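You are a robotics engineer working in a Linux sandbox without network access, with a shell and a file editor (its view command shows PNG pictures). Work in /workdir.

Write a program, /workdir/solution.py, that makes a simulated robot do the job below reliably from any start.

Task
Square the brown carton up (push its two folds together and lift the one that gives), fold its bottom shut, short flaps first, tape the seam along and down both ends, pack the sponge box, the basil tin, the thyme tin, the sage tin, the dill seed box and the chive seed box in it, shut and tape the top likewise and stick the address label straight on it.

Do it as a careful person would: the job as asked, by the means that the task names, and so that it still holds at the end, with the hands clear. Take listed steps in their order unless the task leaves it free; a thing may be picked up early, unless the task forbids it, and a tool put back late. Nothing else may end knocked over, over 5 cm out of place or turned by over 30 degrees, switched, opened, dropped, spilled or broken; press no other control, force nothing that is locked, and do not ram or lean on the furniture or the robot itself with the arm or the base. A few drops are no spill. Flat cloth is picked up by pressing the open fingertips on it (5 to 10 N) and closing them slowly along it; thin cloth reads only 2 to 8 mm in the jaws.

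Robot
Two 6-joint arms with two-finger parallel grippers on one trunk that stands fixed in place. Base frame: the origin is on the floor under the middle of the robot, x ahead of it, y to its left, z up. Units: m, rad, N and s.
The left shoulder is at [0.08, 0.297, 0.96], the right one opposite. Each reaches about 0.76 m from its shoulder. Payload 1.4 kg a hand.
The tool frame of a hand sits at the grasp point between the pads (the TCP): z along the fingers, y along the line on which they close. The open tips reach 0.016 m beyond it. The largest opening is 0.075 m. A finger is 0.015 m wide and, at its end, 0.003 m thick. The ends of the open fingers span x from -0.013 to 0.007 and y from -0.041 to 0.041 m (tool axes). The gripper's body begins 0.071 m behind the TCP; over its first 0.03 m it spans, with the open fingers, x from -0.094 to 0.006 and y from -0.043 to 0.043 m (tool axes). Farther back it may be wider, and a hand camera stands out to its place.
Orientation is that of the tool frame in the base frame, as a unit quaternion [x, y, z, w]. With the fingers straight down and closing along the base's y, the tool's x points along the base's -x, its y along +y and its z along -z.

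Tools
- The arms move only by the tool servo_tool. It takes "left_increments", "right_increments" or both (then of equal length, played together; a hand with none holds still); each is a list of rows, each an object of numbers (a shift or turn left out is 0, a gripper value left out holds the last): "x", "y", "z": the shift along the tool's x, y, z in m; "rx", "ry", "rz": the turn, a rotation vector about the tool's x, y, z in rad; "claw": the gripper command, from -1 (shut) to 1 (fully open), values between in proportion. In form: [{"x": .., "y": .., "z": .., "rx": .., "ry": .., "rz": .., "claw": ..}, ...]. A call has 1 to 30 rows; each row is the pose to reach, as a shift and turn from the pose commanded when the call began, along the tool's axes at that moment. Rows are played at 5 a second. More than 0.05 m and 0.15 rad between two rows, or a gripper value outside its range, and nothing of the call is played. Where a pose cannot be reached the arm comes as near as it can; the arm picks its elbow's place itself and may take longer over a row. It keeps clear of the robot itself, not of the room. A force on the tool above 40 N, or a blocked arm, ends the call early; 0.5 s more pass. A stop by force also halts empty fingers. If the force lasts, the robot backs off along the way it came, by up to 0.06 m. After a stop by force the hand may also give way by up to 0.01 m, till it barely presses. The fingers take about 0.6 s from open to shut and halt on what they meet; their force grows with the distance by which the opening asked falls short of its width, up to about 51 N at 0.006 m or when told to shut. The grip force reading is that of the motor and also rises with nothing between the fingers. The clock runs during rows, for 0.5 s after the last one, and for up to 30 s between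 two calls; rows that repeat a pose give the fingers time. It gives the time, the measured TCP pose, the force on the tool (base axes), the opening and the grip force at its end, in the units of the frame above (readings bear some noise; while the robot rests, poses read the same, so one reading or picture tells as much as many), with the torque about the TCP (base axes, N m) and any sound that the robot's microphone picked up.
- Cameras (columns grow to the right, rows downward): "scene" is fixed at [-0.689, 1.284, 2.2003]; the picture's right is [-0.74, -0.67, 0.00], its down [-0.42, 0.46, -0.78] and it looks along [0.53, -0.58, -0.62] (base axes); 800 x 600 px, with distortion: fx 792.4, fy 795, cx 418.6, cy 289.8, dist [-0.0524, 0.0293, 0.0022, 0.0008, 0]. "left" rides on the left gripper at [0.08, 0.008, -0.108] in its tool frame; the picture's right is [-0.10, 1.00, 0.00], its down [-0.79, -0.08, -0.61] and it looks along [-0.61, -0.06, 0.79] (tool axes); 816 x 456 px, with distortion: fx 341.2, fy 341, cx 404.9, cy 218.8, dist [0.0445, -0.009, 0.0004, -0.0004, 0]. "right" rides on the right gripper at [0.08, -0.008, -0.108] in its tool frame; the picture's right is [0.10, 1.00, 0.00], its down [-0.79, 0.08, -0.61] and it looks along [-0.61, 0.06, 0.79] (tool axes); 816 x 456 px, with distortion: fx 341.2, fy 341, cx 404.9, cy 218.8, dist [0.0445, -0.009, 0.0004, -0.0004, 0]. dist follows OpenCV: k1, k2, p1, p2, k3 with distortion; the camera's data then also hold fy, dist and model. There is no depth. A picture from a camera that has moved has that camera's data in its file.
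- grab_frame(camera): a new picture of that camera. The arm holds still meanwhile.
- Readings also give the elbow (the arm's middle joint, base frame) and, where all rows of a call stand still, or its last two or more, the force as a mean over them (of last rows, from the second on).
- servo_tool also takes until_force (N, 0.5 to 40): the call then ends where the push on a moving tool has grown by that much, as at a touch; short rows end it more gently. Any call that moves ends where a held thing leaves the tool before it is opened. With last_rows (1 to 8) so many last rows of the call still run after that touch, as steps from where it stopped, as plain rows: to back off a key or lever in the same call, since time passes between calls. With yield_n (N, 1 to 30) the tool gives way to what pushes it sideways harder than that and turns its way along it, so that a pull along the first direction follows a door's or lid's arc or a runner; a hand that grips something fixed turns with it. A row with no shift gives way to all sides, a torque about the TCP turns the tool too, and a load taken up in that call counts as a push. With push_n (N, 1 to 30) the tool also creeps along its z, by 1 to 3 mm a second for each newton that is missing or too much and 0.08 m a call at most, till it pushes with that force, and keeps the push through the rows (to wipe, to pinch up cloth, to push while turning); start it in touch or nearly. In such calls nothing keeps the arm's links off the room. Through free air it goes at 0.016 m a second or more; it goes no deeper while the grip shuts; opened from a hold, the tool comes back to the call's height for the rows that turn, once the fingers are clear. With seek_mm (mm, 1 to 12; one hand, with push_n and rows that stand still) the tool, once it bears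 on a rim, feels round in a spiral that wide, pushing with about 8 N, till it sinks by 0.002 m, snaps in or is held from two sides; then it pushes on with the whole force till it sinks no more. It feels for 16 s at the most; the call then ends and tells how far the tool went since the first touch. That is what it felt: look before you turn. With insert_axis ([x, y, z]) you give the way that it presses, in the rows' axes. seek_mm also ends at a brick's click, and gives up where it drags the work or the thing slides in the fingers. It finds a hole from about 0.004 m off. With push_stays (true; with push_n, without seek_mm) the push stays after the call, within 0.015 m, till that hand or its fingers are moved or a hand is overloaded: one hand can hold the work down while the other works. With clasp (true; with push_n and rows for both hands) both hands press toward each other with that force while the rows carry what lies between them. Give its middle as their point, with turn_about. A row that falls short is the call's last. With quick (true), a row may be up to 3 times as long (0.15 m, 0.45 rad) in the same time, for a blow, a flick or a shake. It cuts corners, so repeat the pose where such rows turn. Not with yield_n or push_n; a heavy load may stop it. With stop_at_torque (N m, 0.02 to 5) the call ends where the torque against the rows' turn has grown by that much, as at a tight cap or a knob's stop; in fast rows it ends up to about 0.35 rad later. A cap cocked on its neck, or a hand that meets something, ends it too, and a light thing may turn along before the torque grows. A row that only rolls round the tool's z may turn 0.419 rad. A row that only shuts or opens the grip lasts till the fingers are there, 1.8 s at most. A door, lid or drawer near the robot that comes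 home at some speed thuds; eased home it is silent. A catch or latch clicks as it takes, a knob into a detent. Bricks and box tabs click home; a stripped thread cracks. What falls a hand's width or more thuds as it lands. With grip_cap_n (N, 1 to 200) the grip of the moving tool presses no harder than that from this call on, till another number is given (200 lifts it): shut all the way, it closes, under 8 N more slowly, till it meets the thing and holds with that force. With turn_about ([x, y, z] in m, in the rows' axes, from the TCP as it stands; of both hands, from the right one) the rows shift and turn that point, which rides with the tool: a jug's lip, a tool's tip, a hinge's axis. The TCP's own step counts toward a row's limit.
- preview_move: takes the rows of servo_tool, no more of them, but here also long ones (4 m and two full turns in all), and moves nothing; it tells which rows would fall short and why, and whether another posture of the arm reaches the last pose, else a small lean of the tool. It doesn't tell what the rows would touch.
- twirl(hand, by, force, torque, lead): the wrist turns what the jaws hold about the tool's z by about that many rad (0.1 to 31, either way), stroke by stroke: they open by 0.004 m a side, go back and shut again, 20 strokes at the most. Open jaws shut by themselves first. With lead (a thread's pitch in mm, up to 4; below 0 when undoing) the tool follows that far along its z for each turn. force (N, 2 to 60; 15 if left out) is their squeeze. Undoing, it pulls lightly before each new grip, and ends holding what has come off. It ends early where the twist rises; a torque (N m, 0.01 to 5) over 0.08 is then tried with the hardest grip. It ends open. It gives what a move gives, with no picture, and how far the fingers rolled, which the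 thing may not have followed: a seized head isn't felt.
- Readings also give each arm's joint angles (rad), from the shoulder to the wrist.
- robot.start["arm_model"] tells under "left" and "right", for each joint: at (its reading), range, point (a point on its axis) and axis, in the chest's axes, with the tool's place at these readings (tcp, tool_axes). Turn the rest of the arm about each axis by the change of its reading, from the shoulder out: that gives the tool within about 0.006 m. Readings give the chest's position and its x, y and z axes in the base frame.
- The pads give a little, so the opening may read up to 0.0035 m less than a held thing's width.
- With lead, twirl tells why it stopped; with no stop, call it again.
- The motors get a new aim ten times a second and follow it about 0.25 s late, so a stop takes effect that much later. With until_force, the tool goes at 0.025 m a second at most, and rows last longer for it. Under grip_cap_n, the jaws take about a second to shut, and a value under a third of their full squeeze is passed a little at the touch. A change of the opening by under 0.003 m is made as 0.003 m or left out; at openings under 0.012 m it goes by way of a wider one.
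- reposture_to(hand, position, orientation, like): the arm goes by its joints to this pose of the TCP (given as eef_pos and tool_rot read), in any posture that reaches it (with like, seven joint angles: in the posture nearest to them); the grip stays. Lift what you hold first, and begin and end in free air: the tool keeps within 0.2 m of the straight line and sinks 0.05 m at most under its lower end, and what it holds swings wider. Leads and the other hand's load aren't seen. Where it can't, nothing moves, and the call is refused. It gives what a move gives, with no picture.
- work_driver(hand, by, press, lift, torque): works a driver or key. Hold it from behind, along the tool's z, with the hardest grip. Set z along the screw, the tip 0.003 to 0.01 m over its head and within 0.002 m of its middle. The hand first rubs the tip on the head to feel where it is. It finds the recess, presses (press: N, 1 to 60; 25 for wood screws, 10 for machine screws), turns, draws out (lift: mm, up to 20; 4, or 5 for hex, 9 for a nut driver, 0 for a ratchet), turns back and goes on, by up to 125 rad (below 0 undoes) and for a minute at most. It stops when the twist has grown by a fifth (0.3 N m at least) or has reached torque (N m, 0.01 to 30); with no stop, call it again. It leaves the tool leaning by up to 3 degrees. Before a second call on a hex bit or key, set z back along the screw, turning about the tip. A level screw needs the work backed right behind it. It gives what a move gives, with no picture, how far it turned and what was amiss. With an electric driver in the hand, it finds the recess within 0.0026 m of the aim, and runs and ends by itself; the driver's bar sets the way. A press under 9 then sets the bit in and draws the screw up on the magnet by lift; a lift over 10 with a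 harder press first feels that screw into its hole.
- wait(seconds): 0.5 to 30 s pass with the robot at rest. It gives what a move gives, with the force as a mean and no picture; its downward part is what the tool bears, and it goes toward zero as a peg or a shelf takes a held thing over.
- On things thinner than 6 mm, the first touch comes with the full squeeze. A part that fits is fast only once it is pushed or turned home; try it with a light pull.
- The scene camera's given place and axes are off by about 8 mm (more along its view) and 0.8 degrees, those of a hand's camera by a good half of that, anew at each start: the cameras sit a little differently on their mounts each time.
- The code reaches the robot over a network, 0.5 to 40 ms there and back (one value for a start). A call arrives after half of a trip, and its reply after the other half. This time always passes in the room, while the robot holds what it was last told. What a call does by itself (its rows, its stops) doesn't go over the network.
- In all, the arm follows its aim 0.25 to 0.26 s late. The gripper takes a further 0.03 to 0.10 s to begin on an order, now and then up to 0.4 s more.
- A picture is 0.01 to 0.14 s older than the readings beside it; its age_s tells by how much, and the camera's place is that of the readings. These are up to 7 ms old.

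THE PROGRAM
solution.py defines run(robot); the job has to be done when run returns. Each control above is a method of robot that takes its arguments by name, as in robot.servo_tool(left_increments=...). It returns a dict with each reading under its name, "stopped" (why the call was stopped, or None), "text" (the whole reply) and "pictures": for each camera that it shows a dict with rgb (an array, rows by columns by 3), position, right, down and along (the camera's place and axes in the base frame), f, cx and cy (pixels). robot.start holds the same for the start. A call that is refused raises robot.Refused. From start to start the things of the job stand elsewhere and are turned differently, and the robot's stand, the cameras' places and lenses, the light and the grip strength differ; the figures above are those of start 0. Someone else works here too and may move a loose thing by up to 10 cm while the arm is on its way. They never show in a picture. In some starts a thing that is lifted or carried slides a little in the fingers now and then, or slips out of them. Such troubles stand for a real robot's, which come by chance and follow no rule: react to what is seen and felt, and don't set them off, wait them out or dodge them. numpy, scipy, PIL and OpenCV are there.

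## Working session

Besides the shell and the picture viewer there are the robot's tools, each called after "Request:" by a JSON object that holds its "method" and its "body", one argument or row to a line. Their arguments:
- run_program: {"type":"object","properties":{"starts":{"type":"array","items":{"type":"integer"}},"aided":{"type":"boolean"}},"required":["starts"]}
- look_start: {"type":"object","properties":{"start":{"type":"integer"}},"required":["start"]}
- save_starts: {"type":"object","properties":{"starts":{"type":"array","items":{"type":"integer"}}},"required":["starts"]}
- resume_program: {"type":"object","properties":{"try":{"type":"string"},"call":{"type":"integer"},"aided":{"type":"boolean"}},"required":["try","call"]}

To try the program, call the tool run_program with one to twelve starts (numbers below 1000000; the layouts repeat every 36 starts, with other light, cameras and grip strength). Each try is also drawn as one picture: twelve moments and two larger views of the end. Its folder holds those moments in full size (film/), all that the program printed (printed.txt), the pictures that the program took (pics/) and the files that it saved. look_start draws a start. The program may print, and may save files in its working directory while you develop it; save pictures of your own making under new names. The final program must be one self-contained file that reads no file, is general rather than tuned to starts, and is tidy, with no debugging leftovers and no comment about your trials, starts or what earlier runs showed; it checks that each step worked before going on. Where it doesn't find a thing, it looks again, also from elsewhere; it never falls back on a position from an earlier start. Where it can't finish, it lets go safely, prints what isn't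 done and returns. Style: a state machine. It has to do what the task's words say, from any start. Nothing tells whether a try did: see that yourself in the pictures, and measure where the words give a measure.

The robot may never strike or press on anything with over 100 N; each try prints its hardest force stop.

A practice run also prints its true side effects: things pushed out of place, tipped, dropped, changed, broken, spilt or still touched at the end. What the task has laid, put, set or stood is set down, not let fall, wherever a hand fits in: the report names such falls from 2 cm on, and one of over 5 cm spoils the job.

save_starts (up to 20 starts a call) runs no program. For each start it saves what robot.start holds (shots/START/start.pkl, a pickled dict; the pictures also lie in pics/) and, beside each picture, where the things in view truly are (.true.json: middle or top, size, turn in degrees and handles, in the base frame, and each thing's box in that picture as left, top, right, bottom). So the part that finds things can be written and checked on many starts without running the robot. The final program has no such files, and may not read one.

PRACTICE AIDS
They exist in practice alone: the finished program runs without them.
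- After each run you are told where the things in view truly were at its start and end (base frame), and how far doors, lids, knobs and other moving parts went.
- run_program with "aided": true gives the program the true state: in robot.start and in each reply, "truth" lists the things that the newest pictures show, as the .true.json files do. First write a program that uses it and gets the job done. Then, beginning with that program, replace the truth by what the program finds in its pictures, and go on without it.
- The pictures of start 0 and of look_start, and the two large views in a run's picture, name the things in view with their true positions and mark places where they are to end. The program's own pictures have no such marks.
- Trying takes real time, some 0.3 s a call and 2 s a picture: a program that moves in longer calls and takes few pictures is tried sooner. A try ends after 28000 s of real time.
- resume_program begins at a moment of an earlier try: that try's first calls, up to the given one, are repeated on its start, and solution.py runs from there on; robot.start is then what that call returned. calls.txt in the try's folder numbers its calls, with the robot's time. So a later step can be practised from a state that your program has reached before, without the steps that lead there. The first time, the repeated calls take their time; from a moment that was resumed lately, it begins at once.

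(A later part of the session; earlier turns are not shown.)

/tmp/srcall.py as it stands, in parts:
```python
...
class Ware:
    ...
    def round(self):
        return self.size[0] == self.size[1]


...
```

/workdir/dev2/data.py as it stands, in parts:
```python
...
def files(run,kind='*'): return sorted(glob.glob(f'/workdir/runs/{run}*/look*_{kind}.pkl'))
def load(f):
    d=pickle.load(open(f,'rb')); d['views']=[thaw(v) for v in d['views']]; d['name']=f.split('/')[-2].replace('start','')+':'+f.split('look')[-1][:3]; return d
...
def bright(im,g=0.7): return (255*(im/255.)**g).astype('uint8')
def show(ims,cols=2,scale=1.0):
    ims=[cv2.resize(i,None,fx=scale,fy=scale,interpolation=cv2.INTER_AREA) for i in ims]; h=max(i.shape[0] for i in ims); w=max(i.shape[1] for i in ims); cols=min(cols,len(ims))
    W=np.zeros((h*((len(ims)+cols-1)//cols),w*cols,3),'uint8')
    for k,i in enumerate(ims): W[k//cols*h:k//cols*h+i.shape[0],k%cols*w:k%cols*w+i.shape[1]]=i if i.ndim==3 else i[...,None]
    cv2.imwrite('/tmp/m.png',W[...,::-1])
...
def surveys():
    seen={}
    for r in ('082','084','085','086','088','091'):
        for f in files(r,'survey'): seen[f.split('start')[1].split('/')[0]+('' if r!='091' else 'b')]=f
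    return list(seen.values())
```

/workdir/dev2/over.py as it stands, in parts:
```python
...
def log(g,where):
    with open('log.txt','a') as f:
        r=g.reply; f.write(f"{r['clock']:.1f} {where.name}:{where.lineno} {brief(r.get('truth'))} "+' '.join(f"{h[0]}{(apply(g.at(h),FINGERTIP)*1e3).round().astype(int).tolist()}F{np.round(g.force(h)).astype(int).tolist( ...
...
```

```bash
cd /workdir; sed -n 280,560p src/h_job.py
```

```text
            return {hand: on_long_flap(hand, rad(angle), radius, -8 * Z if angle == 90 and pressed else push),
                    other: on_long_flap(other, rad(1.6 * push[0]) * (stop > 0), stop, push * X, gap=0.002 * (angle == 90))}

        self.reach(B, {other: on_long_flap(other, 0, max(stop, 0.01), gap=0.022), hand: on_long_flap(hand, 0, 0.061, gap=0.022)})
        self.work(B, {other: on_long_flap(other, 0, stop, gap=0.015)})
        self.work(B, *map(folding, (0, 6, 12, 20, 30, 45, 60, 75, 88, 90)), speed=0.04)
        self.rig.wait(7)
        self.work(B, *({hand: folding(angle, False)[hand]} for angle in (80, 65, 50, 35, 20)),
                  {other: on_long_flap(other, 0, max(stop, 0.01), gap=0.022), hand: on_long_flap(hand, rad(15), 0.075, gap=0.02)}, speed=0.06)
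        flaps = self.bench.carton.flaps.copy()
        flaps[2 if hand == RIGHT else 0] = rad(52)
        self.expect(flaps=flaps)

    # ---- taping

    def take_gun(self, hold):
        rig = self.rig
        for _ in range(3):
            G = self.bench.gun
            rig.travel(RIGHT, raised(G @ hold, 0.07), 0.05)
            if apart(self.eyes.find_gun(), G)[0] < 0.015:
                break
        G = self.bench.gun
        rig.follow(RIGHT, raised(G @ hold, 0.045), G @ hold, speed=0.05, dwell=1)
        rig.grip(RIGHT, 0)
        if abs(rig.width(RIGHT) - HANDLE_WIDTH) > 0.005:
            rig.grip(RIGHT, 0.05)
            raise Trouble('the hand missed the tape gun')
        self.hold, rig.loads[RIGHT] = hold, carried(inv(hold), GUN_SHAPE)
        self.bench.set_gun(None)
        return G

    def put_gun(self, G):
        rig, hold = self.rig, self.hold
        rig.follow(RIGHT, bearing(raised(G, 0.003), hold), speed=0.05)
        rig.follow(RIGHT, G @ hold, speed=0.03, dwell=1)
        self.release_gun(G)

    def release_gun(self, G):
        self.hold, self.rig.loads[RIGHT] = None, NO_LOAD
        self.bench.set_gun(G)
        self.rig.grip(RIGHT, 0.05)
        self.rig.follow(RIGHT, raised(self.rig.aim[RIGHT], 0.07))
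        self.eyes.find_gun()

    def park_gun(self):
        self.rig.travel(RIGHT, bearing(raised(self.parking, 0.05), self.hold), speed=0.15)
        self.put_gun(self.parking)

    def move_gun(self, goal):
        """Carry the gun low over its board to another place on it."""
        way = [raised(blend(self.bench.gun, goal, t), height) for t in (0, 0.5, 1) for height in (0, 0.04)]
        start = self.take_gun(max(CARRYING_HOLDS, key=lambda hold: self.room(RIGHT, [G @ hold for G in way], ('gun', 'board'))))
        self.rig.follow(RIGHT, *(bearing(raised(blend(start, goal, t), 0.03), self.hold) for t in np.linspace(0, 1, 5)), speed=0.07)
        self.put_gun(goal)

    def tape(self):
        rig, bench = self.rig, self.bench
        if bench.carton.flaps.min() > rad(80):
            return State.TURN if bench.carton.lie is Lie.BOTTOM_UP else State.RETURN_GUN
        if apart(bench.gun, self.parking)[1] > rad(20):
            self.move_gun(self.parking)
        B = self.settle((48, 56, 64), [astride(), on_corner()], held=TAPING)
        G = self.take_gun(TAPING_HOLD)
        rig.follow(RIGHT, bearing(raised(G, 0.06), self.hold), speed=0.08)
        rig.travel(RIGHT, bearing(B @ on_seam(-0.16, 0.03), self.hold), speed=0.15)
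        self.reach(B, astride(0.09), 0.055)
        self.hold = self.eyes.find_hold(self.hold)
        rig.loads[RIGHT] = carried(inv(self.hold), GUN_SHAPE)
        self.lay_tape(B)
        rig.travel(LEFT, REST[LEFT])
        self.park_gun()
        self.eyes.find_carton()
        return State.TAPE

    def lay_tape(self, B):
        """Roll the tape up one short wall, along the seam and down the other, then cut it."""
        rig, lead = self.rig, np.zeros(3)

        def gun(along, height, lean=0, push=NO_FORCE):
            command = bearing(B @ on_seam(along, height, lean), self.hold, B[:3, :3] @ push)
            return {RIGHT: shifted(command, B[:3, :3] @ (lead * (push == 0)))}

        def roll(along, height, lean=0, push=NO_FORCE, speed=0.04, within=0.004):
            """The tape holds the soft arm back, so the command leads by as much as the roller is seen to lag."""
            for _ in range(4):
                rig.move(gun(along, height, lean, push), speed=speed, turn=0.3, dwell=1)
                miss = vec(0, along, height + 0.003) - apply(inv(B) @ rig.at(RIGHT) @ inv(self.hold), ROLLER)
                if push.any():
                    miss *= (push == 0) * (0, 1, 1)
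                if norm(miss) < within:
                    return
                lead[:] = np.clip(lead + 0.8 * miss, -0.025, 0.025)

        def left(touch):
            return self.commands(B, touch)

        roll(-0.16, -0.055, speed=0.08)
        self.work(B, astride(0.06), astride(0.01), astride(force=-20 * Z), speed=0.05, dwell=2)
        self.expect(flaps=rad([90] * 4))
        rig.move(gun(-0.14, -0.06), gun(-0.125, -0.06, 0, 6.5 * Y) | left(astride(force=-20 * Z - 4 * Y)), speed=0.04, dwell=2)
        roll(-0.125, -0.012, 0, 6.5 * Y, speed=0.03)
        rig.move(gun(-0.128, -0.006) | left(astride(force=-20 * Z)), speed=0.04)
        roll(-0.128, 0.017)
        roll(-0.104, 0.017)
        lead[2] = 0
        rig.move(gun(-0.102, 0.0115, 0, -7 * Z), speed=0.04, dwell=1)
        roll(-0.055, 0.0115, 0, -7 * Z, speed=0.03, within=0.01)
        self.work(B, astride(0.06), speed=0.06)
        rig.travel(LEFT, left(on_corner(0.025))[LEFT], 0)
        self.work(B, on_corner(force=2), on_corner(force=20), speed=0.06, dwell=2)
        rig.move(gun(0.03, 0.0115, 26, -7 * Z), speed=0.05, turn=0.3)
        roll(0.102, 0.0115, 52, -7 * Z, speed=0.05)
        rig.move(gun(0.108, 0.014, 52), speed=0.04)
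        roll(0.13, 0.013, 52)
        roll(0.13, -0.008, 52)
        lead[1] = 0
        rig.move(gun(0.125, -0.012, 52, -5.5 * Y), speed=0.04, dwell=1)
        rig.move(gun(0.125, -0.04, 52, -5.5 * Y), speed=0.03, dwell=1)
        rig.move(gun(0.125, -0.06, 52, -5.5 * Y), speed=0.03, dwell=1)
        for lean in (40, 33):
            rig.move(gun(0.125, -0.06, lean, -5.5 * Y), speed=0.04, turn=0.25, dwell=2)
        lead[:] = 0
        rig.move(gun(0.135, -0.06, 36), gun(0.155, -0.04, 40), speed=0.05)
        self.work(B, on_corner(force=2), speed=0.05, dwell=1)
        rig.move(gun(0.15, 0.035, 45) | left(on_corner(0.04)), gun(0.03, 0.045, 26), gun(-0.08, 0.05), speed=0.09)

    def return_gun(self):
        distance, angle = apart(self.bench.gun, self.bench.station)
        if distance < 0.02 and angle < rad(12):
            return State.LABEL
        self.move_gun(self.bench.station)
        return State.RETURN_GUN

    # ---- turning over and packing

    def turn(self):
        carton = self.bench.carton
        if carton.lie is Lie.UPRIGHT:
            return State.PACK
        if carton.lie is Lie.BOTTOM_UP:
            self.settle((-8, 0, 8), TURNING, beyond=0.05)
            self.swing(FIRST_QUARTER, Lie.ON_SIDE)
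        else:
            self.swing(SECOND_QUARTER, Lie.UPRIGHT)
        return State.TURN

    def swing(self, way, lie):
        """Lift the carton on an off-centre axle, so that it swings, and roll it on to a quarter turn."""
        carton, (start, top, *roll) = self.bench.carton, np.array(way)
        C = carton.place
        self.reach(C, on_axle(*start, gap=0.02))
        try:
            self.work(C, on_axle(*start, force=8), speed=0.05, dwell=1)
            self.work(C, *(on_axle(*start + (top - start) * t, force=8) for t in (0.35, 0.7, 1)), speed=0.04, turn=0.3, dwell=2)
            self.work(C, *(on_axle(*stop, force=8) for stop in roll), speed=0.04, dwell=2)
            self.work(C, on_axle(*roll[-1], gap=0.02), speed=0.05)
        finally:
            self.eyes.find_carton(Carton(C @ pose(X * roll[-1][0]), lie, carton.opening), carton)

    def pack(self):
        waiting = [ware for ware in WARES if ware not in self.packed]
        if not waiting:
            return State.FOLD_SHORT
        if not self.packed:
            if self.bench.carton.flaps[::2].max() > rad(9):
                self.spread(self.settle(FOLDING_YAWS, FOLDING))
            self.settle((-35, -20, -5), PACKING)
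            self.rig.travel(RIGHT, REST[RIGHT])
        self.stow(waiting[0], self.pick(waiting[0]))
        self.eyes.find_carton()
        return State.PACK

    def pick(self, ware):
        """Take a ware by its top with the left hand; gives the hand's lean."""
        rig, opening, ideal = self.rig, min(JAW, ware.size[1] + 0.022), packing_lean(ware.along)
        ways = grid(rad(np.arange(0, 360, 45 if ware.round else 180)), ideal + rad((-25, -15, -8, 0, 8)))
        for _ in range(3):
            place = self.bench.wares[ware.name]

            def worth(way):
                q, margin = inverse(LEFT, place @ pose(R=Rz(way[0])) @ on_ware(ware, way[1]))
                room = rig.clearance(LEFT, q, opening, ('table', 'tray', ware.name))
                return 3 * min(margin, 0.15) + 40 * min(room, 0.012) - 0.02 * abs(q[5]) - 0.3 * abs(way[1] - ideal)

            turn, lean = max(ways, key=worth)
            grasp = pose(R=Rz(turn)) @ on_ware(ware, lean)
            rig.travel(LEFT, raised(place @ grasp, 0.06), opening)
            if apart(self.eyes.find_ware(ware), place)[0] < 0.015:
                break
        T = self.bench.wares[ware.name] @ grasp
        rig.follow(LEFT, raised(T, 0.035), T, speed=0.06, dwell=1)
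        rig.grip(LEFT, 0, force=15)
        if abs(rig.width(LEFT) - ware.size[1]) > 0.005:
            rig.grip(LEFT, opening)
            raise Trouble(f'the hand missed the {ware.name}')
        rig.loads[LEFT] = balls(inv(grasp)[:3, 3], ware.size[2] / 2 + 0.005)
        rig.follow(LEFT, raised(T, 0.06))
        self.bench.forget(ware.name)
        return lean

    def stow(self, ware, lean):
        rig, floor = self.rig, raised(self.bench.carton.place, 0.008)
        boxes, held = shaft(floor) + rig.around(('carton', 'table')), inv(on_ware(ware, lean))

        def fitted(across, along, height, room, hold):
            T = floor @ in_carton(ware, lean, across, along, height)
            T = rig.eased(LEFT, T, held[:3, 3], boxes, ware.size[1] + 0.006, room, hold)
            thing = inv(floor) @ T @ held
            return raised(T, height + abs(thing[2, :3]) @ ware.size / 2 - thing[2, 3])

        over = 0.006 + max(other.base + other.size[2] for other in self.packed or [ware])
        way = [fitted(0, 0.023, height, 0.012, 0.3) for height in (0.19, 0.14, 0.11, over + 0.015)]
        down = [fitted(ware.across, ware.along, over, 0.005, 1), fitted(ware.across, ware.along, ware.base + 0.003, 0.005, 2)]
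        rig.travel(LEFT, way[0])
        try:
            rig.follow(LEFT, *way[1:], speed=0.08)
            rig.follow(LEFT, *down, speed=0.04, dwell=1)
            rig.loads[LEFT] = NO_LOAD
            rig.grip(LEFT, ware.size[1] + 0.008)
            self.packed.append(ware)
            rig.follow(LEFT, raised(down[-1], max(0.03, over - ware.base)), way[-1], speed=0.05)
            if ware is WARES[0]:
                rig.grip(LEFT, 0)
                rig.follow(LEFT, *(rig.eased(LEFT, floor @ T, FINGERTIP, boxes, 0.0, 0.005, 2) for T in MAKING_ROOM), speed=0.04)
        finally:
            rig.loads[LEFT] = NO_LOAD
            rig.follow(LEFT, *way[2::-1])

    # ---- labelling

    def label(self):
        rig = self.rig
        B = self.settle((-10, 0, 10), LABELLING)
        L = self.eyes.find_label()
        if L is None:
            return State.DONE
        rig.travel(RIGHT, L @ on_label(-0.03, 0.06), 0.024)
        rig.follow(RIGHT, L @ on_label(-0.03, 0.004), L @ on_label(), speed=0.04, dwell=1)
        rig.follow(RIGHT, L @ on_label(0.003, 0.009), speed=0.02, dwell=2, opening={RIGHT: 0.01})
        rig.follow(RIGHT, L @ on_label(0.005, 0.012), speed=0.02, dwell=1)
        rig.grip(RIGHT, 0, force=20)
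        rig.follow(RIGHT, L @ on_label(0.008, 0.035), L @ on_label(0.02, 0.07), L @ on_label(0.02, 0.15), speed=0.04)
        self.lay_label(B)
        return State.LABEL

    def lay_label(self, B):
        """Set the hanging end down, lay the rest after it, and hold it down while the jaws let go."""
        rig = self.rig
        self.reach(B, smoothing(0.13, 0.06))
        rig.follow(RIGHT, B @ unrolling(52, 0.065), speed=0.1)
        rig.follow(RIGHT, B @ unrolling(52, 0.035), speed=0.06, dwell=3)
        B = B @ self.eyes.find_hanging_label(B)
        rig.follow(RIGHT, B @ unrolling(52, 0.02), *(B @ unrolling(slope) for slope in (52, 42, 30, 20, 10, 2)), speed=0.035, dwell=1)
        self.dab(B, np.linspace(0.048, -0.005, 5))
        rig.follow(RIGHT, B @ unrolling(2, 0.004), opening={RIGHT: 0.01}, dwell=3)
        rig.follow(RIGHT, B @ pose(-0.04 * Y) @ unrolling(2, 0.004), speed=0.03)
        rig.follow(RIGHT, B @ pose(-0.1 * Y) @ unrolling(2, 0.04))
        self.dab(B, np.linspace(-0.005, -0.05, 5))
        self.work(B, smoothing(-0.05, 0.05), speed=0.06)

    def dab(self, B, places):
        """Press the label down at these places along it; a stroke would drag the carton."""
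        for before, along in zip(np.r_[places[0], places], places):
            self.work(B, smoothing(before, 0.008), smoothing(along, 0.008), smoothing(along, force=3.5), speed=0.06, dwell=2)
```

```bash
cd /workdir; cat src/c_rig.py; ls /tmp/ec | wc -l; cat /tmp/c.py; cat dev2/py; du -sh runs; df -h /workdir /tmp | tail -2
```

```text
# ------------------------------------------------------------------ moving

TABLE = 0.74
ROW_TIME = 0.2
NO_FORCE, NO_LOAD = np.zeros(3), np.zeros((0, 4))


class Trouble(Exception):
    """A step did not work."""


class Slipped(Trouble):
    """A held thing left the fingers."""


class Rig:
    """Both arms, in calibrated poses, and what they must keep clear of."""

    def __init__(self, robot):
        self.robot = robot
        self.reply = robot.start
        self.errors = {hand: np.zeros(15) for hand in HANDS}
        self.aim = {hand: self.at(hand) for hand in HANDS}
        self.adrift, self.astray = set(HANDS), set()
        self.loads = dict.fromkeys(HANDS, NO_LOAD)
        self.obstacles = {'table': (pose((0.7, 0, TABLE - 0.3)), vec(0.5, 1.2, 0.3)),
                          'stand': (pose((0, 0, 0.868)), vec(0.14, 0.48, 0.028)),
                          'column': (pose((0, 0, 0.5)), vec(0.1, 0.1, 0.35)),
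                          'mast': (pose((-0.04, 0, 1.3)), vec(0.03, 0.03, 0.4))}
        self.random = np.random.default_rng(0)

    def calibrate(self, errors):
        told = {hand: self.told(hand, self.aim[hand]) for hand in HANDS}
        self.errors = dict(zip(HANDS, errors))
        self.aim = {hand: self.true(hand, told[hand]) for hand in HANDS}

    def true(self, hand, T):
        """Where the tool is when the motors read T."""
        q = inverse(hand, T)[0]
        return actual(hand, q, self.errors[hand]) @ inv(forward(hand, q)) @ T

    def told(self, hand, T):
        """What the motors read when the tool is at T."""
        guess = T
        for _ in range(3):
            guess = guess @ inv(self.true(hand, guess)) @ T
        return guess

    def reading(self, hand):
        return pose(self.reply[hand + '_eef_pos'], Rotation.from_quat(self.reply[hand + '_tool_rot']).as_matrix())

    def at(self, hand):
        return self.true(hand, self.reading(hand))

    def tip(self, hand):
        return apply(self.at(hand), FINGERTIP)

    def joints(self, hand):
        return np.delete(self.reply[hand + '_joint angles'], 2)

    def width(self, hand):
        return self.reply[hand + '_gripper_width']

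    def force(self, hand):
        return np.array(self.reply[hand + '_contact_force'])

    def margin(self, hand, T):
        """How far the joints keep from their limits with the tool at T."""
        return inverse(hand, self.told(hand, T))[1]

    def anchor(self, hand):
        """Moves count from the commanded pose, which is not known after a stop: set it to where the hand is."""
        with contextlib.suppress(self.robot.Refused):
            reply, T = self.reply, self.at(hand)
            self.reply = self.robot.reposture_to(hand=hand, position=list(reply[hand + '_eef_pos']), like=list(reply[hand + '_joint angles']),
                                                 orientation=list(reply[hand + '_tool_rot']))
            self.aim[hand] = T
            if not self.reply['stopped']:
                self.adrift.discard(hand)
                self.astray.discard(hand)

    def play(self, rows, opening=None, **options):
        """Play rows of {hand: pose}; opening is {hand: metres between the jaws}, with 0 for shut."""
        while rows:
            for hand in self.adrift & set(rows[0]):
                self.anchor(hand)
            sent = {hand: [reachable(hand, self.told(hand, row[hand])) for row in rows[:30]] for hand in rows[0]}
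            increments = {}
            for hand, poses in sent.items():
                back = inv(self.told(hand, self.aim[hand]))
                steps = [np.r_[D[:3, 3], rotvec(D[:3, :3])].tolist() for D in (back @ T for T in poses)]
                claw = {'claw': min(2 * float(opening[hand]) / JAW - 1, 1)} if hand in (opening or ()) else {}
                increments[hand + '_increments'] = [dict(zip(('x', 'y', 'z', 'rx', 'ry', 'rz'), s), **claw) for s in steps]
            try:
                self.reply = self.robot.servo_tool(**increments, **options)
            except self.robot.Refused as refusal:
                raise Trouble(f'a move was refused: {refusal}')
            stopped = self.reply['stopped']
            short = re.search(r'out of reach.*?row (\d+).*?short by ([\d.]+) m and ([\d.]+) rad', self.reply['text'])
            slip = re.search(r'row (\d+).*left the tool', stopped or '')
            played = int((slip or short).group(1)) if slip or short else min(len(rows), 30)
            nearly = short and float(short.group(2)) <= 0.012 and float(short.group(3)) <= 0.1
            for hand, poses in sent.items():
                self.aim[hand] = self.at(hand) if stopped else self.true(hand, poses[played - 1])
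            if stopped or short:
                (self.astray if nearly and not stopped else self.adrift).update(sent)
            if slip and any(len(self.loads[hand]) for hand in sent):
                raise Slipped(stopped)
            if short and not nearly or stopped and not slip:
                raise Trouble(stopped or 'a pose was out of reach')
            rows = rows[played:]

    def move(self, *stops, speed=0.1, turn=0.5, dwell=0, **options):
        """Move the hands together in straight lines through stops of {hand: pose}."""
        rows, last = [], {hand: self.aim[hand] for stop in stops for hand in stop}
        for stop in stops:
            goal = {**last, **stop}
            seconds = max(max(vec(*apart(last[hand], goal[hand])) / (speed, turn)) for hand in goal)
            count = max(1, int(np.ceil(seconds / ROW_TIME - 0.01)))
            rows += [{hand: blend(last[hand], goal[hand], k / count) for hand in goal} for k in range(1, count + 1)]
            last = goal
        self.play(rows + [last] * dwell, **options)

    def follow(self, hand, *poses, **options):
        self.move(*({hand: T} for T in poses), **options)

    def grip(self, hand, opening, force=200):
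        self.play([{hand: self.aim[hand]}] * 5, {hand: opening}, grip_cap_n=force)

    def wait(self, seconds):
        self.reply = self.robot.wait(seconds=seconds)

    def picture(self, hand):
        return self.robot.grab_frame(camera=hand)['pictures'][hand]

    def parts(self, hand):
        T, links = arm_parts(hand, inverse(hand, self.at(hand))[0])
        return links + [carried(T, part) for part in hand_parts(round(self.width(hand), 3))]

    def shape(self, hand, q, width=None, bare=False):
        T, links = arm_parts(hand, q)
        tool = hand_parts(round(self.width(hand) if width is None else width, 3))
        return np.concatenate([*links, carried(T, np.concatenate([*tool, NO_LOAD if bare else self.loads[hand]]))])

    def gaps(self, spheres, boxes):
        return np.min([box_distance(spheres[:, :3], *box) for box in boxes], axis=0) - spheres[:, 3]

    def around(self, ignore=()):
        return [box for name, box in self.obstacles.items() if not name.startswith(ignore)]

    def clearance(self, hand, q, width=None, ignore=(), other=None):
        """The least distance of an arm from the obstacles and from the other arm's spheres."""
        spheres = self.shape(hand, q, width)
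        gap = self.gaps(spheres, self.around(ignore)).min()
        if other is None:
            return gap
        return min(gap, between(spheres, other) - 0.01)

    def eased(self, hand, T, point, boxes, width=0.0, room=0.01, hold=1.0):
        """The pose near T that is within reach and leaves room to the boxes; a point of the tool is held in place."""
        def moved(x):
            return T @ pose(point) @ nudge(x) @ pose(-point)

        def faults(x):
            q, margins = solve(hand, moved(x))
            tight = np.maximum(room - self.gaps(self.shape(hand, q, width, bare=True), boxes), 0)
            return np.r_[hold * x[:3], 0.025 * x[3:], tight, 0.3 * np.maximum(0.08 - margins, 0)]

        if not faults(np.zeros(6)).any():
            return T
        return moved(least_squares(faults, np.zeros(6), x_scale=[0.1] * 3 + [1] * 3, max_nfev=20, ftol=1e-3).x)

    def poised(self, hand, T, force=NO_FORCE, point=FINGERTIP, width=0.0):
        """The command that has a point of the tool, placed as at T, exert a force on the carton."""
        T = self.eased(hand, T, point, self.around(('carton', 'table')), width, room=0.008, hold=5)
        return pressing(hand, T, force, point)

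    def standing(self, hand):
        return self.shape(hand, inverse(hand, self.at(hand))[0])

    def plan(self, hand, start, goal, width):
        """Joint waypoints from start to goal that keep clear of everything, or None."""
        other = self.standing(OTHER[hand])
        ends = [(q, self.clearance(hand, q, width, other=other)) for q in (start, goal)]

        def length(a, b):
            return norm((a - b) * LEVERS, axis=-1)

        def free(a, b):
            for q in np.linspace(a, b, int(length(a, b) / 0.015) + 2)[1:]:
                need = min(0.035, *(gap + 0.15 * length(q, end) for end, gap in ends)) - 0.004
                if self.clearance(hand, q, width, other=other) < need:
                    return False
            return True

        if free(start, goal):
            return [start, goal]
        trees = [[start]], [[goal]]
        low = np.maximum(np.minimum(start, goal) - 0.9, LIMITS[:, 0] + 0.09)
        high = np.minimum(np.maximum(start, goal) + 0.9, LIMITS[:, 1] - 0.09)
        for attempt in range(1500):
            grown, far = trees[attempt % 2], trees[1 - attempt % 2]
            sample = self.random.uniform(low, high)
            branch = min(grown, key=lambda path: length(path[-1], sample))
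            q = branch[-1] + (sample - branch[-1]) * min(1, 0.12 / length(branch[-1], sample))
            if not free(branch[-1], q):
                continue
            grown.append(branch + [q])
            near = min(far, key=lambda path: length(path[-1], q))
            if free(q, near[-1]):
                path = (grown[-1] + near[::-1])[::-1 if attempt % 2 else 1]
                short = [start]
                while len(path) > 1:
                    skip = next(k for k in range(len(path) - 1, 0, -1) if k == 1 or free(path[0], path[k]))
                    path = path[skip:]
                    short.append(path[0])
                return short
        return None

    def travel(self, hand, T, opening=None, speed=0.22, dwell=0):
        """Take a hand through free air to T, setting its jaws on the way."""
        if hand in self.astray | self.adrift:
            self.anchor(hand)
        T = self.true(hand, reachable(hand, self.told(hand, T)))
        width = max(self.width(hand), opening or 0)
        path = self.plan(hand, inverse(hand, self.aim[hand])[0], inverse(hand, T)[0], width)
        if path is None:
            raise Trouble(f'no free way for the {hand} hand')
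        rows = []
        for a, b in zip(path, path[1:]):
            fine = [forward(hand, q) for q in np.linspace(a, b, 21)]
            seconds = 20 * max(max(vec(*apart(A, B)) / (speed, 3 * speed)) for A, B in zip(fine, fine[1:]))
            pace = np.ones(int(seconds / ROW_TIME) + 3)
            pace[[1, -2]], pace[[0, -1]] = 0.7, 0.35
            rows += [{hand: forward(hand, a + (b - a) * t)} for t in np.cumsum(pace) / pace.sum()]
        self.play(rows + rows[-1:] * dwell, None if opening is None else {hand: opening})

    def back_off(self, hand, room=0.03):
        """Draw a hand straight away from whatever it is near."""
        for _ in range(3):
            T, other = self.at(hand), self.standing(OTHER[hand])

            def clear(T):
                q, margin = inverse(hand, T)
                return self.clearance(hand, q, other=other) + min(margin, 0)

            if clear(T) > room:
                return
            ways = [Z, -T[:3, 2]] + [unit(Rz(a) @ vec(1, 0, up)) for a in rad(range(0, 360, 45)) for up in (0.2, 1.2)]
            way = max(ways, key=lambda way: sum(clear(shifted(T, way * step)) for step in (0.01, 0.02, 0.04)))
            with contextlib.suppress(Trouble):
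                self.follow(hand, shifted(T, way * 0.04), speed=0.06)


12
from data import *
fs=[f for r in ('091','088','086') for k in ('carton','gun','hold','ware','label','hanging','confirm') for f in files(r,k)]
for f in fs[int(sys.argv[1])::2]:
    for v in load(f)['views']: sharp_edges(v.rgb)
#!/bin/bash
rm -f /tmp/m.png; export OMP_NUM_THREADS=1 OPENBLAS_NUM_THREADS=1; PYTHONPATH=/workdir/dev2:$PYTHONPATH exec python "$@"
3.4G	runs
/dev/vda        252G  5.1G   77G   7% /
/dev/vda        252G  5.1G   77G   7% /
```

```bash
cd /workdir; cp /tmp/c.py dev2/cache.py; (time (setsid dev2/py dev2/cache.py 0 > /tmp/c0.log 2>&1 & setsid dev2/py dev2/cache.py 1 > /tmp/c1.log 2>&1 & sleep 20)); ls /tmp/ec | wc -l; cat /tmp/c0.log; cat src/g_touches.py
```

```text
12
bash: line 385: setsid: command not found
# ------------------------------------------------------------------ how the hands meet the things
# A touch is a tool pose and the force that its fingertip exerts, both in the carton's frame: x across
# the carton and away from the robot, y along it to the left, z up.


def fingertip(p, R, point=FINGERTIP):
    return pose(p, R) @ pose(-np.asarray(point))


def leaning(hand, lean, pitch=0.0):
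    """Fingers down, with the wrist leaning out to the hand's own side."""
    return Ry(pitch) @ Rx(-SIDE[hand] * lean) @ DOWN


def on_flat(height, force=0.0):
    """Both hands on top of the flat carton."""
    return {hand: (fingertip((-0.01, 0.09 * side - 0.015, 0.01 - 0.002 * side + height), leaning(hand, 0.6, -0.15)), -Z * force)
            for hand, side in SIDE.items()}


def at_folds(angle, force=0.0, gap=0.0, height=0.0):
    """The left hand stops one fold of the flat carton while the right one lifts the other by an angle.

    At first the fingers stand nearly upright and push level with the creases, or they would slip over the folds or wedge them shut."""
    stop = vec(-0.01, 0.112 + gap, 0.001)
    fold = vec(-0.01, -0.11 - gap - 0.152 * np.cos(angle), 0.152 * np.sin(max(angle, rad(2))) + 0.0017)
    push, seat = unit(stop - fold) * force, -Z * (2.5 + force / 5) * (height == 0)
    left, right = (np.interp(deg(angle), (25, 50), leans) for leans in ((0.3, 0.5), (0.15, 0.6)))
    return {LEFT: (fingertip(stop + Z * height, leaning(LEFT, left, -0.15)), seat - push),
            RIGHT: (fingertip(fold + Z * height, leaning(RIGHT, right, -0.15)), push)}


def rising(lying, goal, angle, lift=0.0):
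    """The middle of the open tube on its way from lying to standing, with z toward its bottom flaps."""
    height = WALL * np.cos(angle) + (HEIGHT / 2 + FLAP) * np.sin(angle) + lift
    return raised(blend(lying, goal, angle / (np.pi / 2)), height) @ pose(R=Ry(angle - np.pi / 2))


def on_flap(hand, slant, tilt=0.0, drop=0.0, depth=0.028):
    """The jaws round the edge of the tube's upper long flap, in the frame that rising gives."""
    side = SIDE[hand]
    R = axes((0, -side * np.sin(slant), -np.cos(slant)), (0, side * np.cos(slant), -np.sin(slant)))
    return pose((WALL - BOARD / 2, side * 0.04, HEIGHT / 2 + FLAP), Ry(tilt)) @ pose((drop, 0, -depth), R)


def flipping(hand, slant, lying, goal):
    """The poses that stand the tube up: lift the flap's edge with open jaws, then pinch it and turn it upright."""
    start, caged = rising(lying, goal, 0), rad(30)
    reach = [start @ on_flap(hand, slant, caged, depth=depth) for depth in (-0.035, 0.028)]
    tip = [rising(lying, goal, a) @ on_flap(hand, slant, caged - a, 0.02) for a in np.linspace(0, caged, 3)]
    pinch = rising(lying, goal, caged) @ on_flap(hand, slant, depth=0.02)
    turn = [rising(lying, goal, a, 0.025) @ on_flap(hand, slant, depth=0.02) for a in np.linspace(caged, np.pi / 2, 6)]
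    return reach, tip, pinch, turn


def at_ends(gap=0.0, force=0.0, height=-0.022):
    """The closed fingertips on the two short walls."""
    return {hand: (fingertip((0, side * (END + 0.003 + gap), height), leaning(hand, rad(30), 0.3 * side - 0.4)),
                   -Y * side * force) for hand, side in SIDE.items()}


def on_short_flaps(angle, force=0.0, gap=0.0):
    touches, lean = {}, rad(np.interp(deg(angle), (0, 90, 140, 160), (30, 15, 0, -4)))
    for hand, side in SIDE.items():
        out, along = vec(0, side * np.cos(angle), np.sin(angle)), vec(0, -side * np.sin(angle), np.cos(angle))
        radius = np.interp(deg(angle), (90, 170), (0.052, 0.044))
        p = vec(-0.032, side * (END - BOARD / 2), 0) + along * radius + out * (0.005 + gap)
        touches[hand] = fingertip(p, leaning(hand, lean)), -out * force
    return touches


def on_long_flap(hand, angle, radius, force=NO_FORCE, gap=0.0):
    """The left hand works the far flap and the right hand the near one; a force's x points inward."""
    side = SIDE[hand]
    out, along = vec(side * np.cos(angle), 0, np.sin(angle)), vec(-side * np.sin(angle), 0, np.cos(angle))
    p = vec(side * (WALL - BOARD / 2), 0, 0) + along * radius + out * (0.002 + gap)
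    if hand == LEFT:
        R = leaning(hand, rad(45), -angle / 9)
    else:
        R = leaning(hand, rad(45), angle / 9 - rad(25)) @ Rz(-np.pi / 2)
    return fingertip(p, R, (0.007, -side * 0.003, 0.016)), force * vec(-side, 1, 1)


def spreading(out, height=0.0, force=0.0):
    """The fingertips inside the long flaps and so far out beyond the walls, in line so that they don't turn the carton."""
    turns = {LEFT: leaning(LEFT, rad(50), rad(6)), RIGHT: leaning(RIGHT, rad(45), -rad(25)) @ Rz(-np.pi / 2)}
    return {hand: (fingertip((-side * (WALL - BOARD + out), 0, 0.06 + height), turns[hand], (0.007, -side * 0.003, 0.016)),
                   -X * side * force)
            for hand, side in SIDE.items()}


def astride(height=0.0, force=NO_FORCE):
    """The left hand's open fingers on both long flaps."""
    return {LEFT: (fingertip((0, 0.05, 0.004 + height), leaning(LEFT, rad(15)) @ Rz(np.pi / 2), (0.007, 0, 0.016)), force)}


def on_corner(height=0.0, force=0.0):
    """Both left fingertips, edge on so that they don't sink in, on the far corner of the top and out of the tape gun's way."""
    R = Rz(rad(50)) @ Ry(rad(64)) @ DOWN @ Rz(rad(178))
    return {LEFT: (fingertip((0.058, 0.055, 0.003 + height), R, (0.007, 0, 0.016)), -Z * force)}


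def on_axle(x, z, pitch, gap=0.0, force=0.0):
    """The closed fingertips as an axle through the short walls, for the carton to swing on."""
    return {hand: (fingertip((x - 0.004 * side, side * (END + 0.002 + gap), z), leaning(hand, rad(38), rad(pitch))),
                   force * vec(0, -side, 0.07)) for hand, side in SIDE.items()}


def on_seam(along, height, lean=0.0):
    """The tape gun with its roller so far along the seam and over the top, leaning forward by some degrees."""
    return pose((0, along, 0.003 + height), Rx(-rad(lean)) @ np.column_stack([-Z, -Y, -X])) @ pose(-ROLLER)


# The right tool in the gun's frame: for moving it about, and for taping with its nose down.
CARRYING_HOLDS = [pose((-0.068, -0.017, 0), Ry(-lean) @ DOWN) for lean in (0.55, 0.4, 0.25, 0.1)]
TAPING_HOLD = pose((-0.045, -0.017, 0), DOWN @ Rz(np.pi))


def bearing(G, hold, force=NO_FORCE):
    """The right hand's command for having the gun at G, with its roller exerting a force."""
    T, back = G @ hold, inv(hold)
    return pressing(RIGHT, T, GUN_WEIGHT, apply(back, GUN_CENTRE)) @ inv(T) @ pressing(RIGHT, T, force, apply(back, ROLLER))


def packing_lean(along):
    """The hand fits in the carton only if it leans the more, the farther along it reaches."""
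    return rad(5) + 6.5 * along


def on_ware(ware, lean):
    return fingertip((0, 0, ware.size[2] / 2 - 0.015), Ry(-lean) @ np.diag([1.0, -1, -1]))


def in_carton(ware, lean, across, along, height):
    """The left tool holding a ware so high over the carton's floor, in the floor's frame."""
    R = Rz(np.pi / 2) @ Rx(-8 * across) @ Ry(lean - packing_lean(along))
    return pose((across, along, height + ware.size[2] / 2), R) @ on_ware(ware, lean)


def shaft(floor):
    """The open carton's walls and flaps, as boxes."""
    sides = ((WALL - BOARD, END), (END - BOARD, WALL)) * 2
    return [(floor @ pose(R=Rz(k * np.pi / 2)) @ pose((inside + 0.03, 0, 0.085)), vec(0.03, span + 0.06, 0.085))
            for k, (inside, span) in enumerate(sides)]


def on_label(along=0.0, height=0.0):
    """The right jaws round the label's free end, pointing down along it, in the label's frame."""
    R = Ry(rad(40)) @ Rz(rad(-18)) @ np.column_stack([Y, Z, X])
    return fingertip((along - 0.045, 0, height), R, (-0.003, 0, 0.016))


def unrolling(slope, height=0.0):
    """The right hand holding the label taut at a slope in degrees, with its other end stuck where it belongs."""
    return raised(LABEL_PLACE, height) @ on_label(0.0897 - 0.087 * np.cos(rad(slope)), 0.0103 + 0.087 * np.sin(rad(slope)))


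def smoothing(along, height=0.0, force=0.0):
    return {LEFT: (fingertip(apply(LABEL_PLACE, (along, 0, height)), leaning(LEFT, rad(30))), -Z * force)}


# What the hands must be able to reach in each step.
SQUARING = [at_folds(0, gap=0.008), at_folds(rad(45))]
SQUARED = [at_folds(rad(75)), *({LEFT: (T, NO_FORCE)} for T in flipping(LEFT, rad(30), pose(), pose())[0])]
FOLDING_YAWS = (0, 10, 20)
FOLDING = [on_short_flaps(0, gap=0.02), on_short_flaps(rad(140)),
           {hand: on_long_flap(hand, 0, 0.061, gap=0.02) for hand in HANDS},
           {hand: on_long_flap(hand, 0, -0.015, gap=0.015) for hand in HANDS}]
TAPING = [on_seam(-0.15, -0.06), on_seam(-0.16, 0.03), on_seam(-0.11, 0.018), on_seam(0.03, 0.012, 26), on_seam(0.125, 0.012, 52),
          on_seam(0.125, -0.066, 33), on_seam(0.155, -0.04, 40), on_seam(0.15, 0.035, 45)]
# The axle's place and the hands' pitch in each quarter turn: up till the carton hangs aslant, back, down onto
# its far edge, and forward over that edge.
FIRST_QUARTER = [(-0.055, 0.125, -55), (-0.04, 0.197, 8), (-0.075, 0.197, 8), (-0.07, 0.181, 8), (-0.025, 0.173, 12),
                 (0.005, 0.158, 15), (0.015, 0.132, 15)]
SECOND_QUARTER = [(-0.045, WALL, -30), (-0.04, 0.14, 10), (-0.1, 0.14, 10), (-0.095, 0.121, 10), (-0.05, 0.12, 12),
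                  (-0.02, 0.11, 15), (-0.01, 0.095, 15)]
TURNING = [on_axle(x, z + TABLE - BOTTOM_UP, pitch, 0.02) for x, z, pitch in FIRST_QUARTER[::2] + SECOND_QUARTER[::2]]
PACKING = [{LEFT: (raised(in_carton(ware, 0, ware.across, ware.along, ware.base), TABLE + 0.008 - UPRIGHT), NO_FORCE)}
           for ware in WARES[:4]]
LABELLING = [{RIGHT: (unrolling(slope, height), NO_FORCE)} for slope, height in ((52, 0.05), (2, 0))] + [smoothing(-0.05)]
# The closed fingers push the first ware against the near wall.
MAKING_ROOM = [fingertip((across, 0.006, height), Rz(np.pi / 2) @ Rx(roll) @ Ry(-0.1) @ np.diag([1.0, -1, -1]))
               for across, height, roll in ((0.035, 0.06, -0.15), (0.035, 0.026, -0.15), (-0.014, 0.026, 0.05), (0, 0.07, 0))]


real	0m20.007s
user	0m0.001s
sys	0m0.006s
```

```bash
cd /workdir; cat > dev2/bg <<'E'
#!/usr/bin/env python
import sys,subprocess
subprocess.Popen(sys.argv[2:],stdout=open(sys.argv[1],'w'),stderr=subprocess.STDOUT,stdin=subprocess.DEVNULL,start_new_session=True)
E
chmod +x dev2/bg; dev2/bg /tmp/c0.log dev2/py dev2/cache.py 0; dev2/bg /tmp/c1.log dev2/py dev2/cache.py 1; sleep 15; ls /tmp/ec | wc -l; cat /tmp/c0.log
```

```text
54
```

```bash
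cd /workdir; sleep 10; ls /tmp/ec | wc -l; ps aux | grep cache | head -3; cat > /tmp/a.py <<'E'
from data import *
fs=surveys(); print(fs)
d=load(fs[-1]); print(d['marks'].shape, len(d['views']))
show([bright(v.rgb) for v in d['views'][:10]],3,0.62)
E
dev2/py /tmp/a.py
```

```text
83
root        54  0.0  0.0      0     0 ?        I<   15:17   0:00 [kworker/R-xfs_mru_cache]
['/workdir/runs/082_start0/look001_survey.pkl', '/workdir/runs/086_start2/look001_survey.pkl', '/workdir/runs/088_start3/look001_survey.pkl', '/workdir/runs/086_start5/look001_survey.pkl', '/workdir/runs/086_start7/look001_survey.pkl', '/workdir/runs/088_start16/look001_survey.pkl', '/workdir/runs/088_start18/look001_survey.pkl', '/workdir/runs/088_start19/look001_survey.pkl', '/workdir/runs/091_start16/look001_survey.pkl', '/workdir/runs/091_start18/look001_survey.pkl', '/workdir/runs/091_start19/look001_survey.pkl', '/workdir/runs/091_start3/look001_survey.pkl']
(1492, 3) 46
```

View /tmp/m.png

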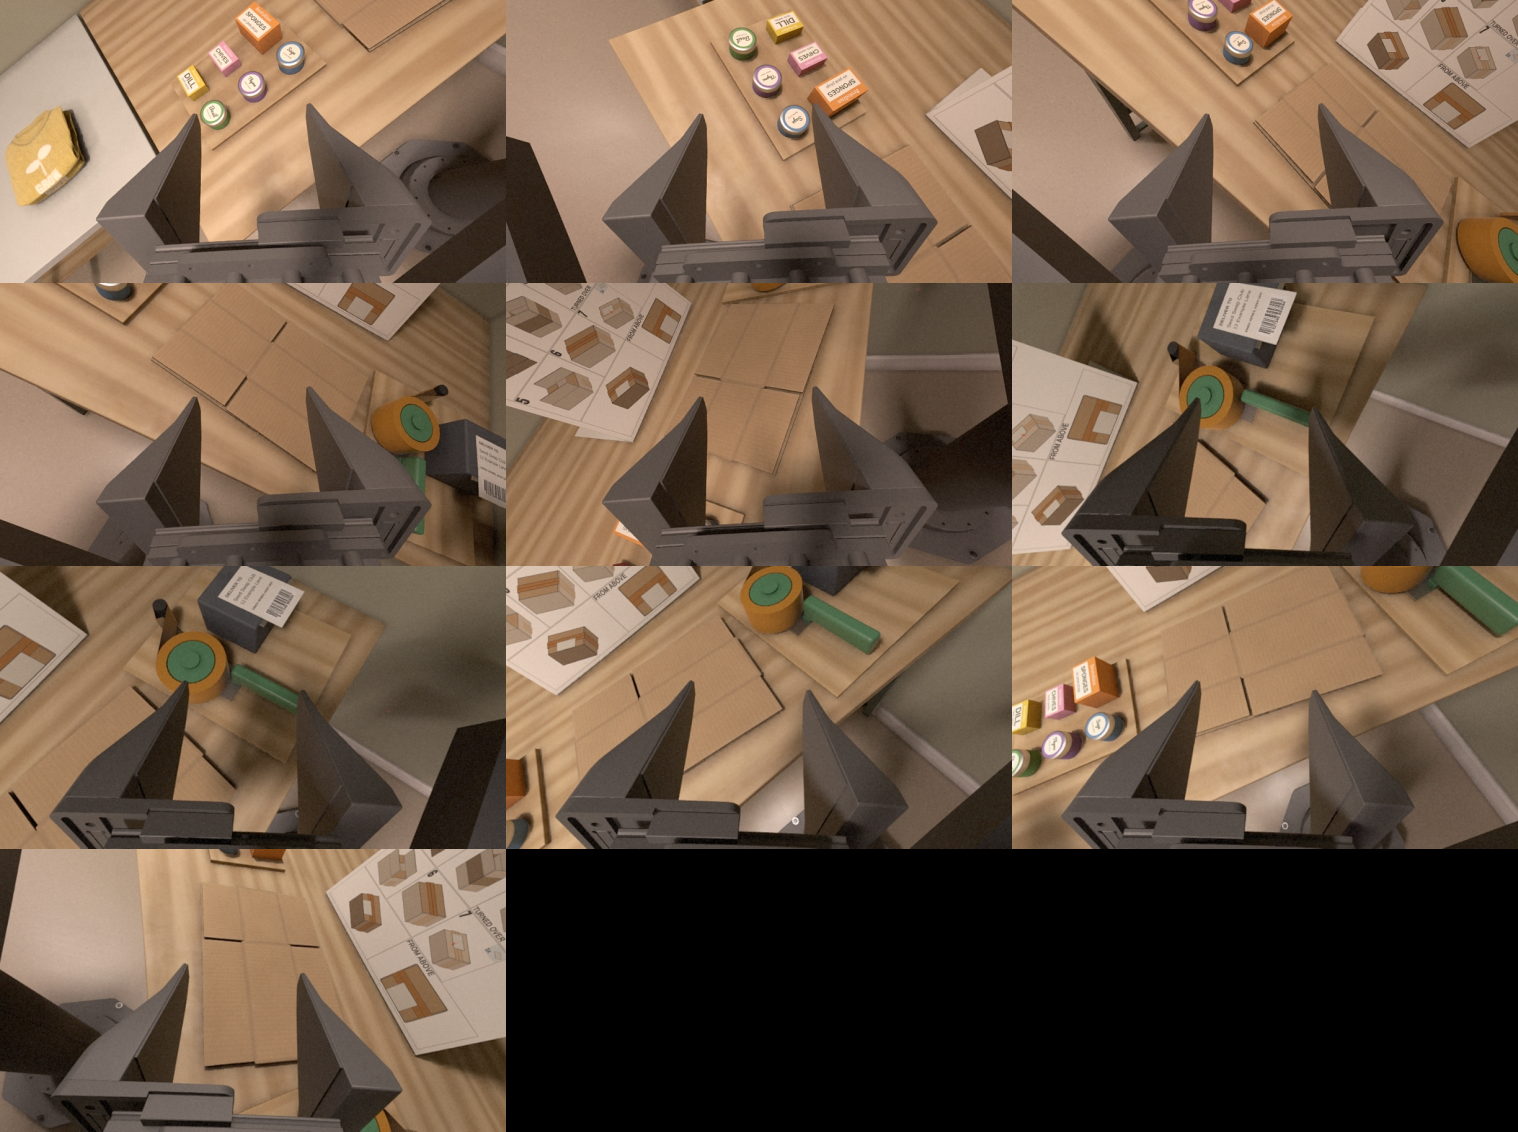

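```bash
cd /workdir; cat > /tmp/a.py <<'E'
from data import *
ims=[]
for k in range(20):
    s=pickle.load(open(f'/workdir/shots/{k}/start.pkl','rb')); o=''
    for h in HANDS:
        im=s['pictures'][h]['rgb']; t=np.log(im.astype(float)+12); t=t[...,::2]-t[...,1:2]
        g=im[400:440,250:600].reshape(-1,3); 
        o+=f" {h} grip {np.median(t[400:440,250:600].reshape(-1,2),0).round(2)} {np.median(g,0)} all {np.median(t[:150].reshape(-1,2),0).round(2)} {np.median(im[:150].reshape(-1,3),0)}"
    ims.append(s['pictures']['left']['rgb']); print(k,o)
show(ims,5,0.36)
E
dev2/py /tmp/a.py
```

```text
0  left grip [ 0.09 -0.08] [23. 19. 17.] all [ 0.23 -0.34] [119.  92.  63.] right grip [ 0.13 -0.14] [21. 17. 13.] all [ 0.2 -0.3] [76. 58. 39.]
1  left grip [ 0.16 -0.08] [24. 18. 15.] all [ 0.29 -0.34] [135.  97.  66.] right grip [ 0.13 -0.08] [26. 22. 19.] all [ 0.27 -0.35] [154. 113.  77.]
2  left grip [ 0.08 -0.04] [44. 39. 37.] all [ 0.23 -0.3 ] [180. 143. 103.] right grip [ 0.19 -0.13] [24. 18. 15.] all [ 0.31 -0.37] [143. 100.  66.]
3  left grip [ 0.19 -0.1 ] [39. 29. 26.] all [ 0.26 -0.24] [99. 72. 52.] right grip [ 0.15 -0.13] [22. 17. 13.] all [ 0.24 -0.28] [80. 59. 41.]
4  left grip [ 0.11 -0.05] [47. 41. 40.] all [ 0.12 -0.16] [108.  90.  76.] right grip [ 0.02 -0.02] [35. 33. 32.] all [ 0.15 -0.27] [143. 121.  91.]
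5  left grip [ 0.08 -0.06] [48. 43. 40.] all [ 0.15 -0.17] [93. 78. 64.] right grip [ 0.13 -0.11] [29. 23. 16.] all [ 0.22 -0.29] [78. 58. 40.]
6  left grip [ 0.12 -0.07] [34. 29. 26.] all [ 0.23 -0.3 ] [143. 111.  81.] right grip [ 0.07 -0.04] [25. 22. 20.] all [ 0.21 -0.28] [128. 101.  74.]
7  left grip [ 0.03 -0.07] [46. 44. 41.] all [ 0.18 -0.34] [175. 144. 103.] right grip [ 0.14 -0.11] [28. 23. 19.] all [ 0.24 -0.36] [158. 121.  80.]
8  left grip [ 0.07 -0.06] [35. 32. 29.] all [ 0.21 -0.33] [147. 114.  79.] right grip [ 0.1  -0.09] [30. 26. 23.] all [ 0.24 -0.37] [142. 109.  71.]
9  left grip [ 0.15 -0.05] [38. 31. 31.] all [ 0.17 -0.19] [117.  96.  78.] right grip [ 0.11 -0.09] [30. 25. 22.] all [ 0.16 -0.2 ] [82. 67. 51.]
10  left grip [ 0.12 -0.06] [41. 34. 32.] all [ 0.2 -0.2] [87. 68. 52.] right grip [ 0.06 -0.05] [43. 40. 38.] all [ 0.21 -0.31] [126. 100.  72.]
11  left grip [ 0.1 -0.1] [40. 34. 30.] all [ 0.21 -0.32] [115.  92.  67.] right grip [ 0.1 -0.1] [19. 16. 13.] all [ 0.18 -0.24] [78. 61. 42.]
12  left grip [ 0.04 -0.04] [43. 41. 39.] all [ 0.18 -0.3 ] [162. 136.  99.] right grip [ 0.07 -0.07] [34. 30. 27.] all [ 0.2  -0.33] [156. 124.  86.]
13  left grip [ 0.12 -0.07] [44. 38. 35.] all [ 0.23 -0.31] [177. 137.  96.] right grip [ 0.16 -0.09] [31. 24. 20.] all [ 0.3  -0.36] [146. 105.  69.]
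14  left grip [ 0.13 -0.07] [52. 43. 40.] all [ 0.19 -0.19] [98. 75. 65.] right grip [ 0.14 -0.08] [51. 43. 39.] all [ 0.28 -0.34] [135.  97.  66.]
15  left grip [ 0.1  -0.03] [31. 27. 26.] all [ 0.13 -0.16] [107.  92.  77.] right grip [ 0.09 -0.07] [43. 38. 35.] all [ 0.21 -0.29] [86. 65. 46.]
16  left grip [ 0.09 -0.03] [48. 42. 41.] all [ 0.16 -0.16] [96. 77. 59.] right grip [ 0.08 -0.07] [18. 15. 13.] all [ 0.21 -0.3 ] [75. 58. 41.]
17  left grip [ 0.1  -0.06] [49. 42. 40.] all [ 0.16 -0.2 ] [86. 71. 58.] right grip [ 0.11 -0.1 ] [51. 44. 39.] all [ 0.25 -0.37] [158. 118.  79.]
18  left grip [ 0.13 -0.06] [49. 41. 38.] all [ 0.18 -0.22] [175. 143. 108.] right grip [ 0.1  -0.09] [23. 19. 16.] all [ 0.25 -0.35] [167. 127.  86.]
19  left grip [ 0.1  -0.08] [24. 21. 18.] all [ 0.25 -0.36] [141. 105.  71.] right grip [ 0.11 -0.08] [43. 37. 34.] all [ 0.26 -0.36] [163. 121.  81.]
```

View /tmp/m.png

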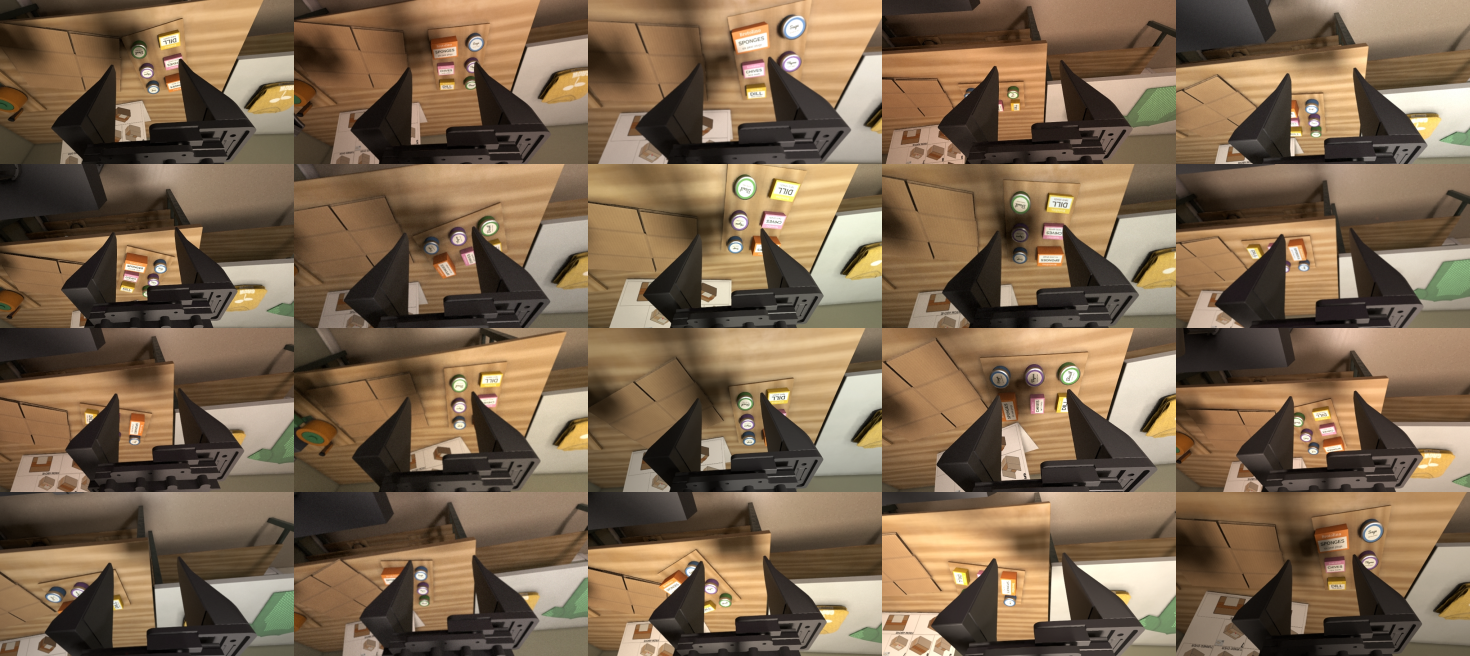

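```bash
cd /workdir; cat > /tmp/a.py <<'E'
from data import *
fs=files('091_start19','gun')[:6]+files('091_start19','hold')[:1]+files('088_start16','hold')[:1]
ims=[]
for f in fs:
    d=load(f); ims+=[bright(v.rgb) for v in d['views']]
show(ims[:4]+ims[6:],2,0.9)
E
dev2/py /tmp/a.py
```

```text
(no output)
```

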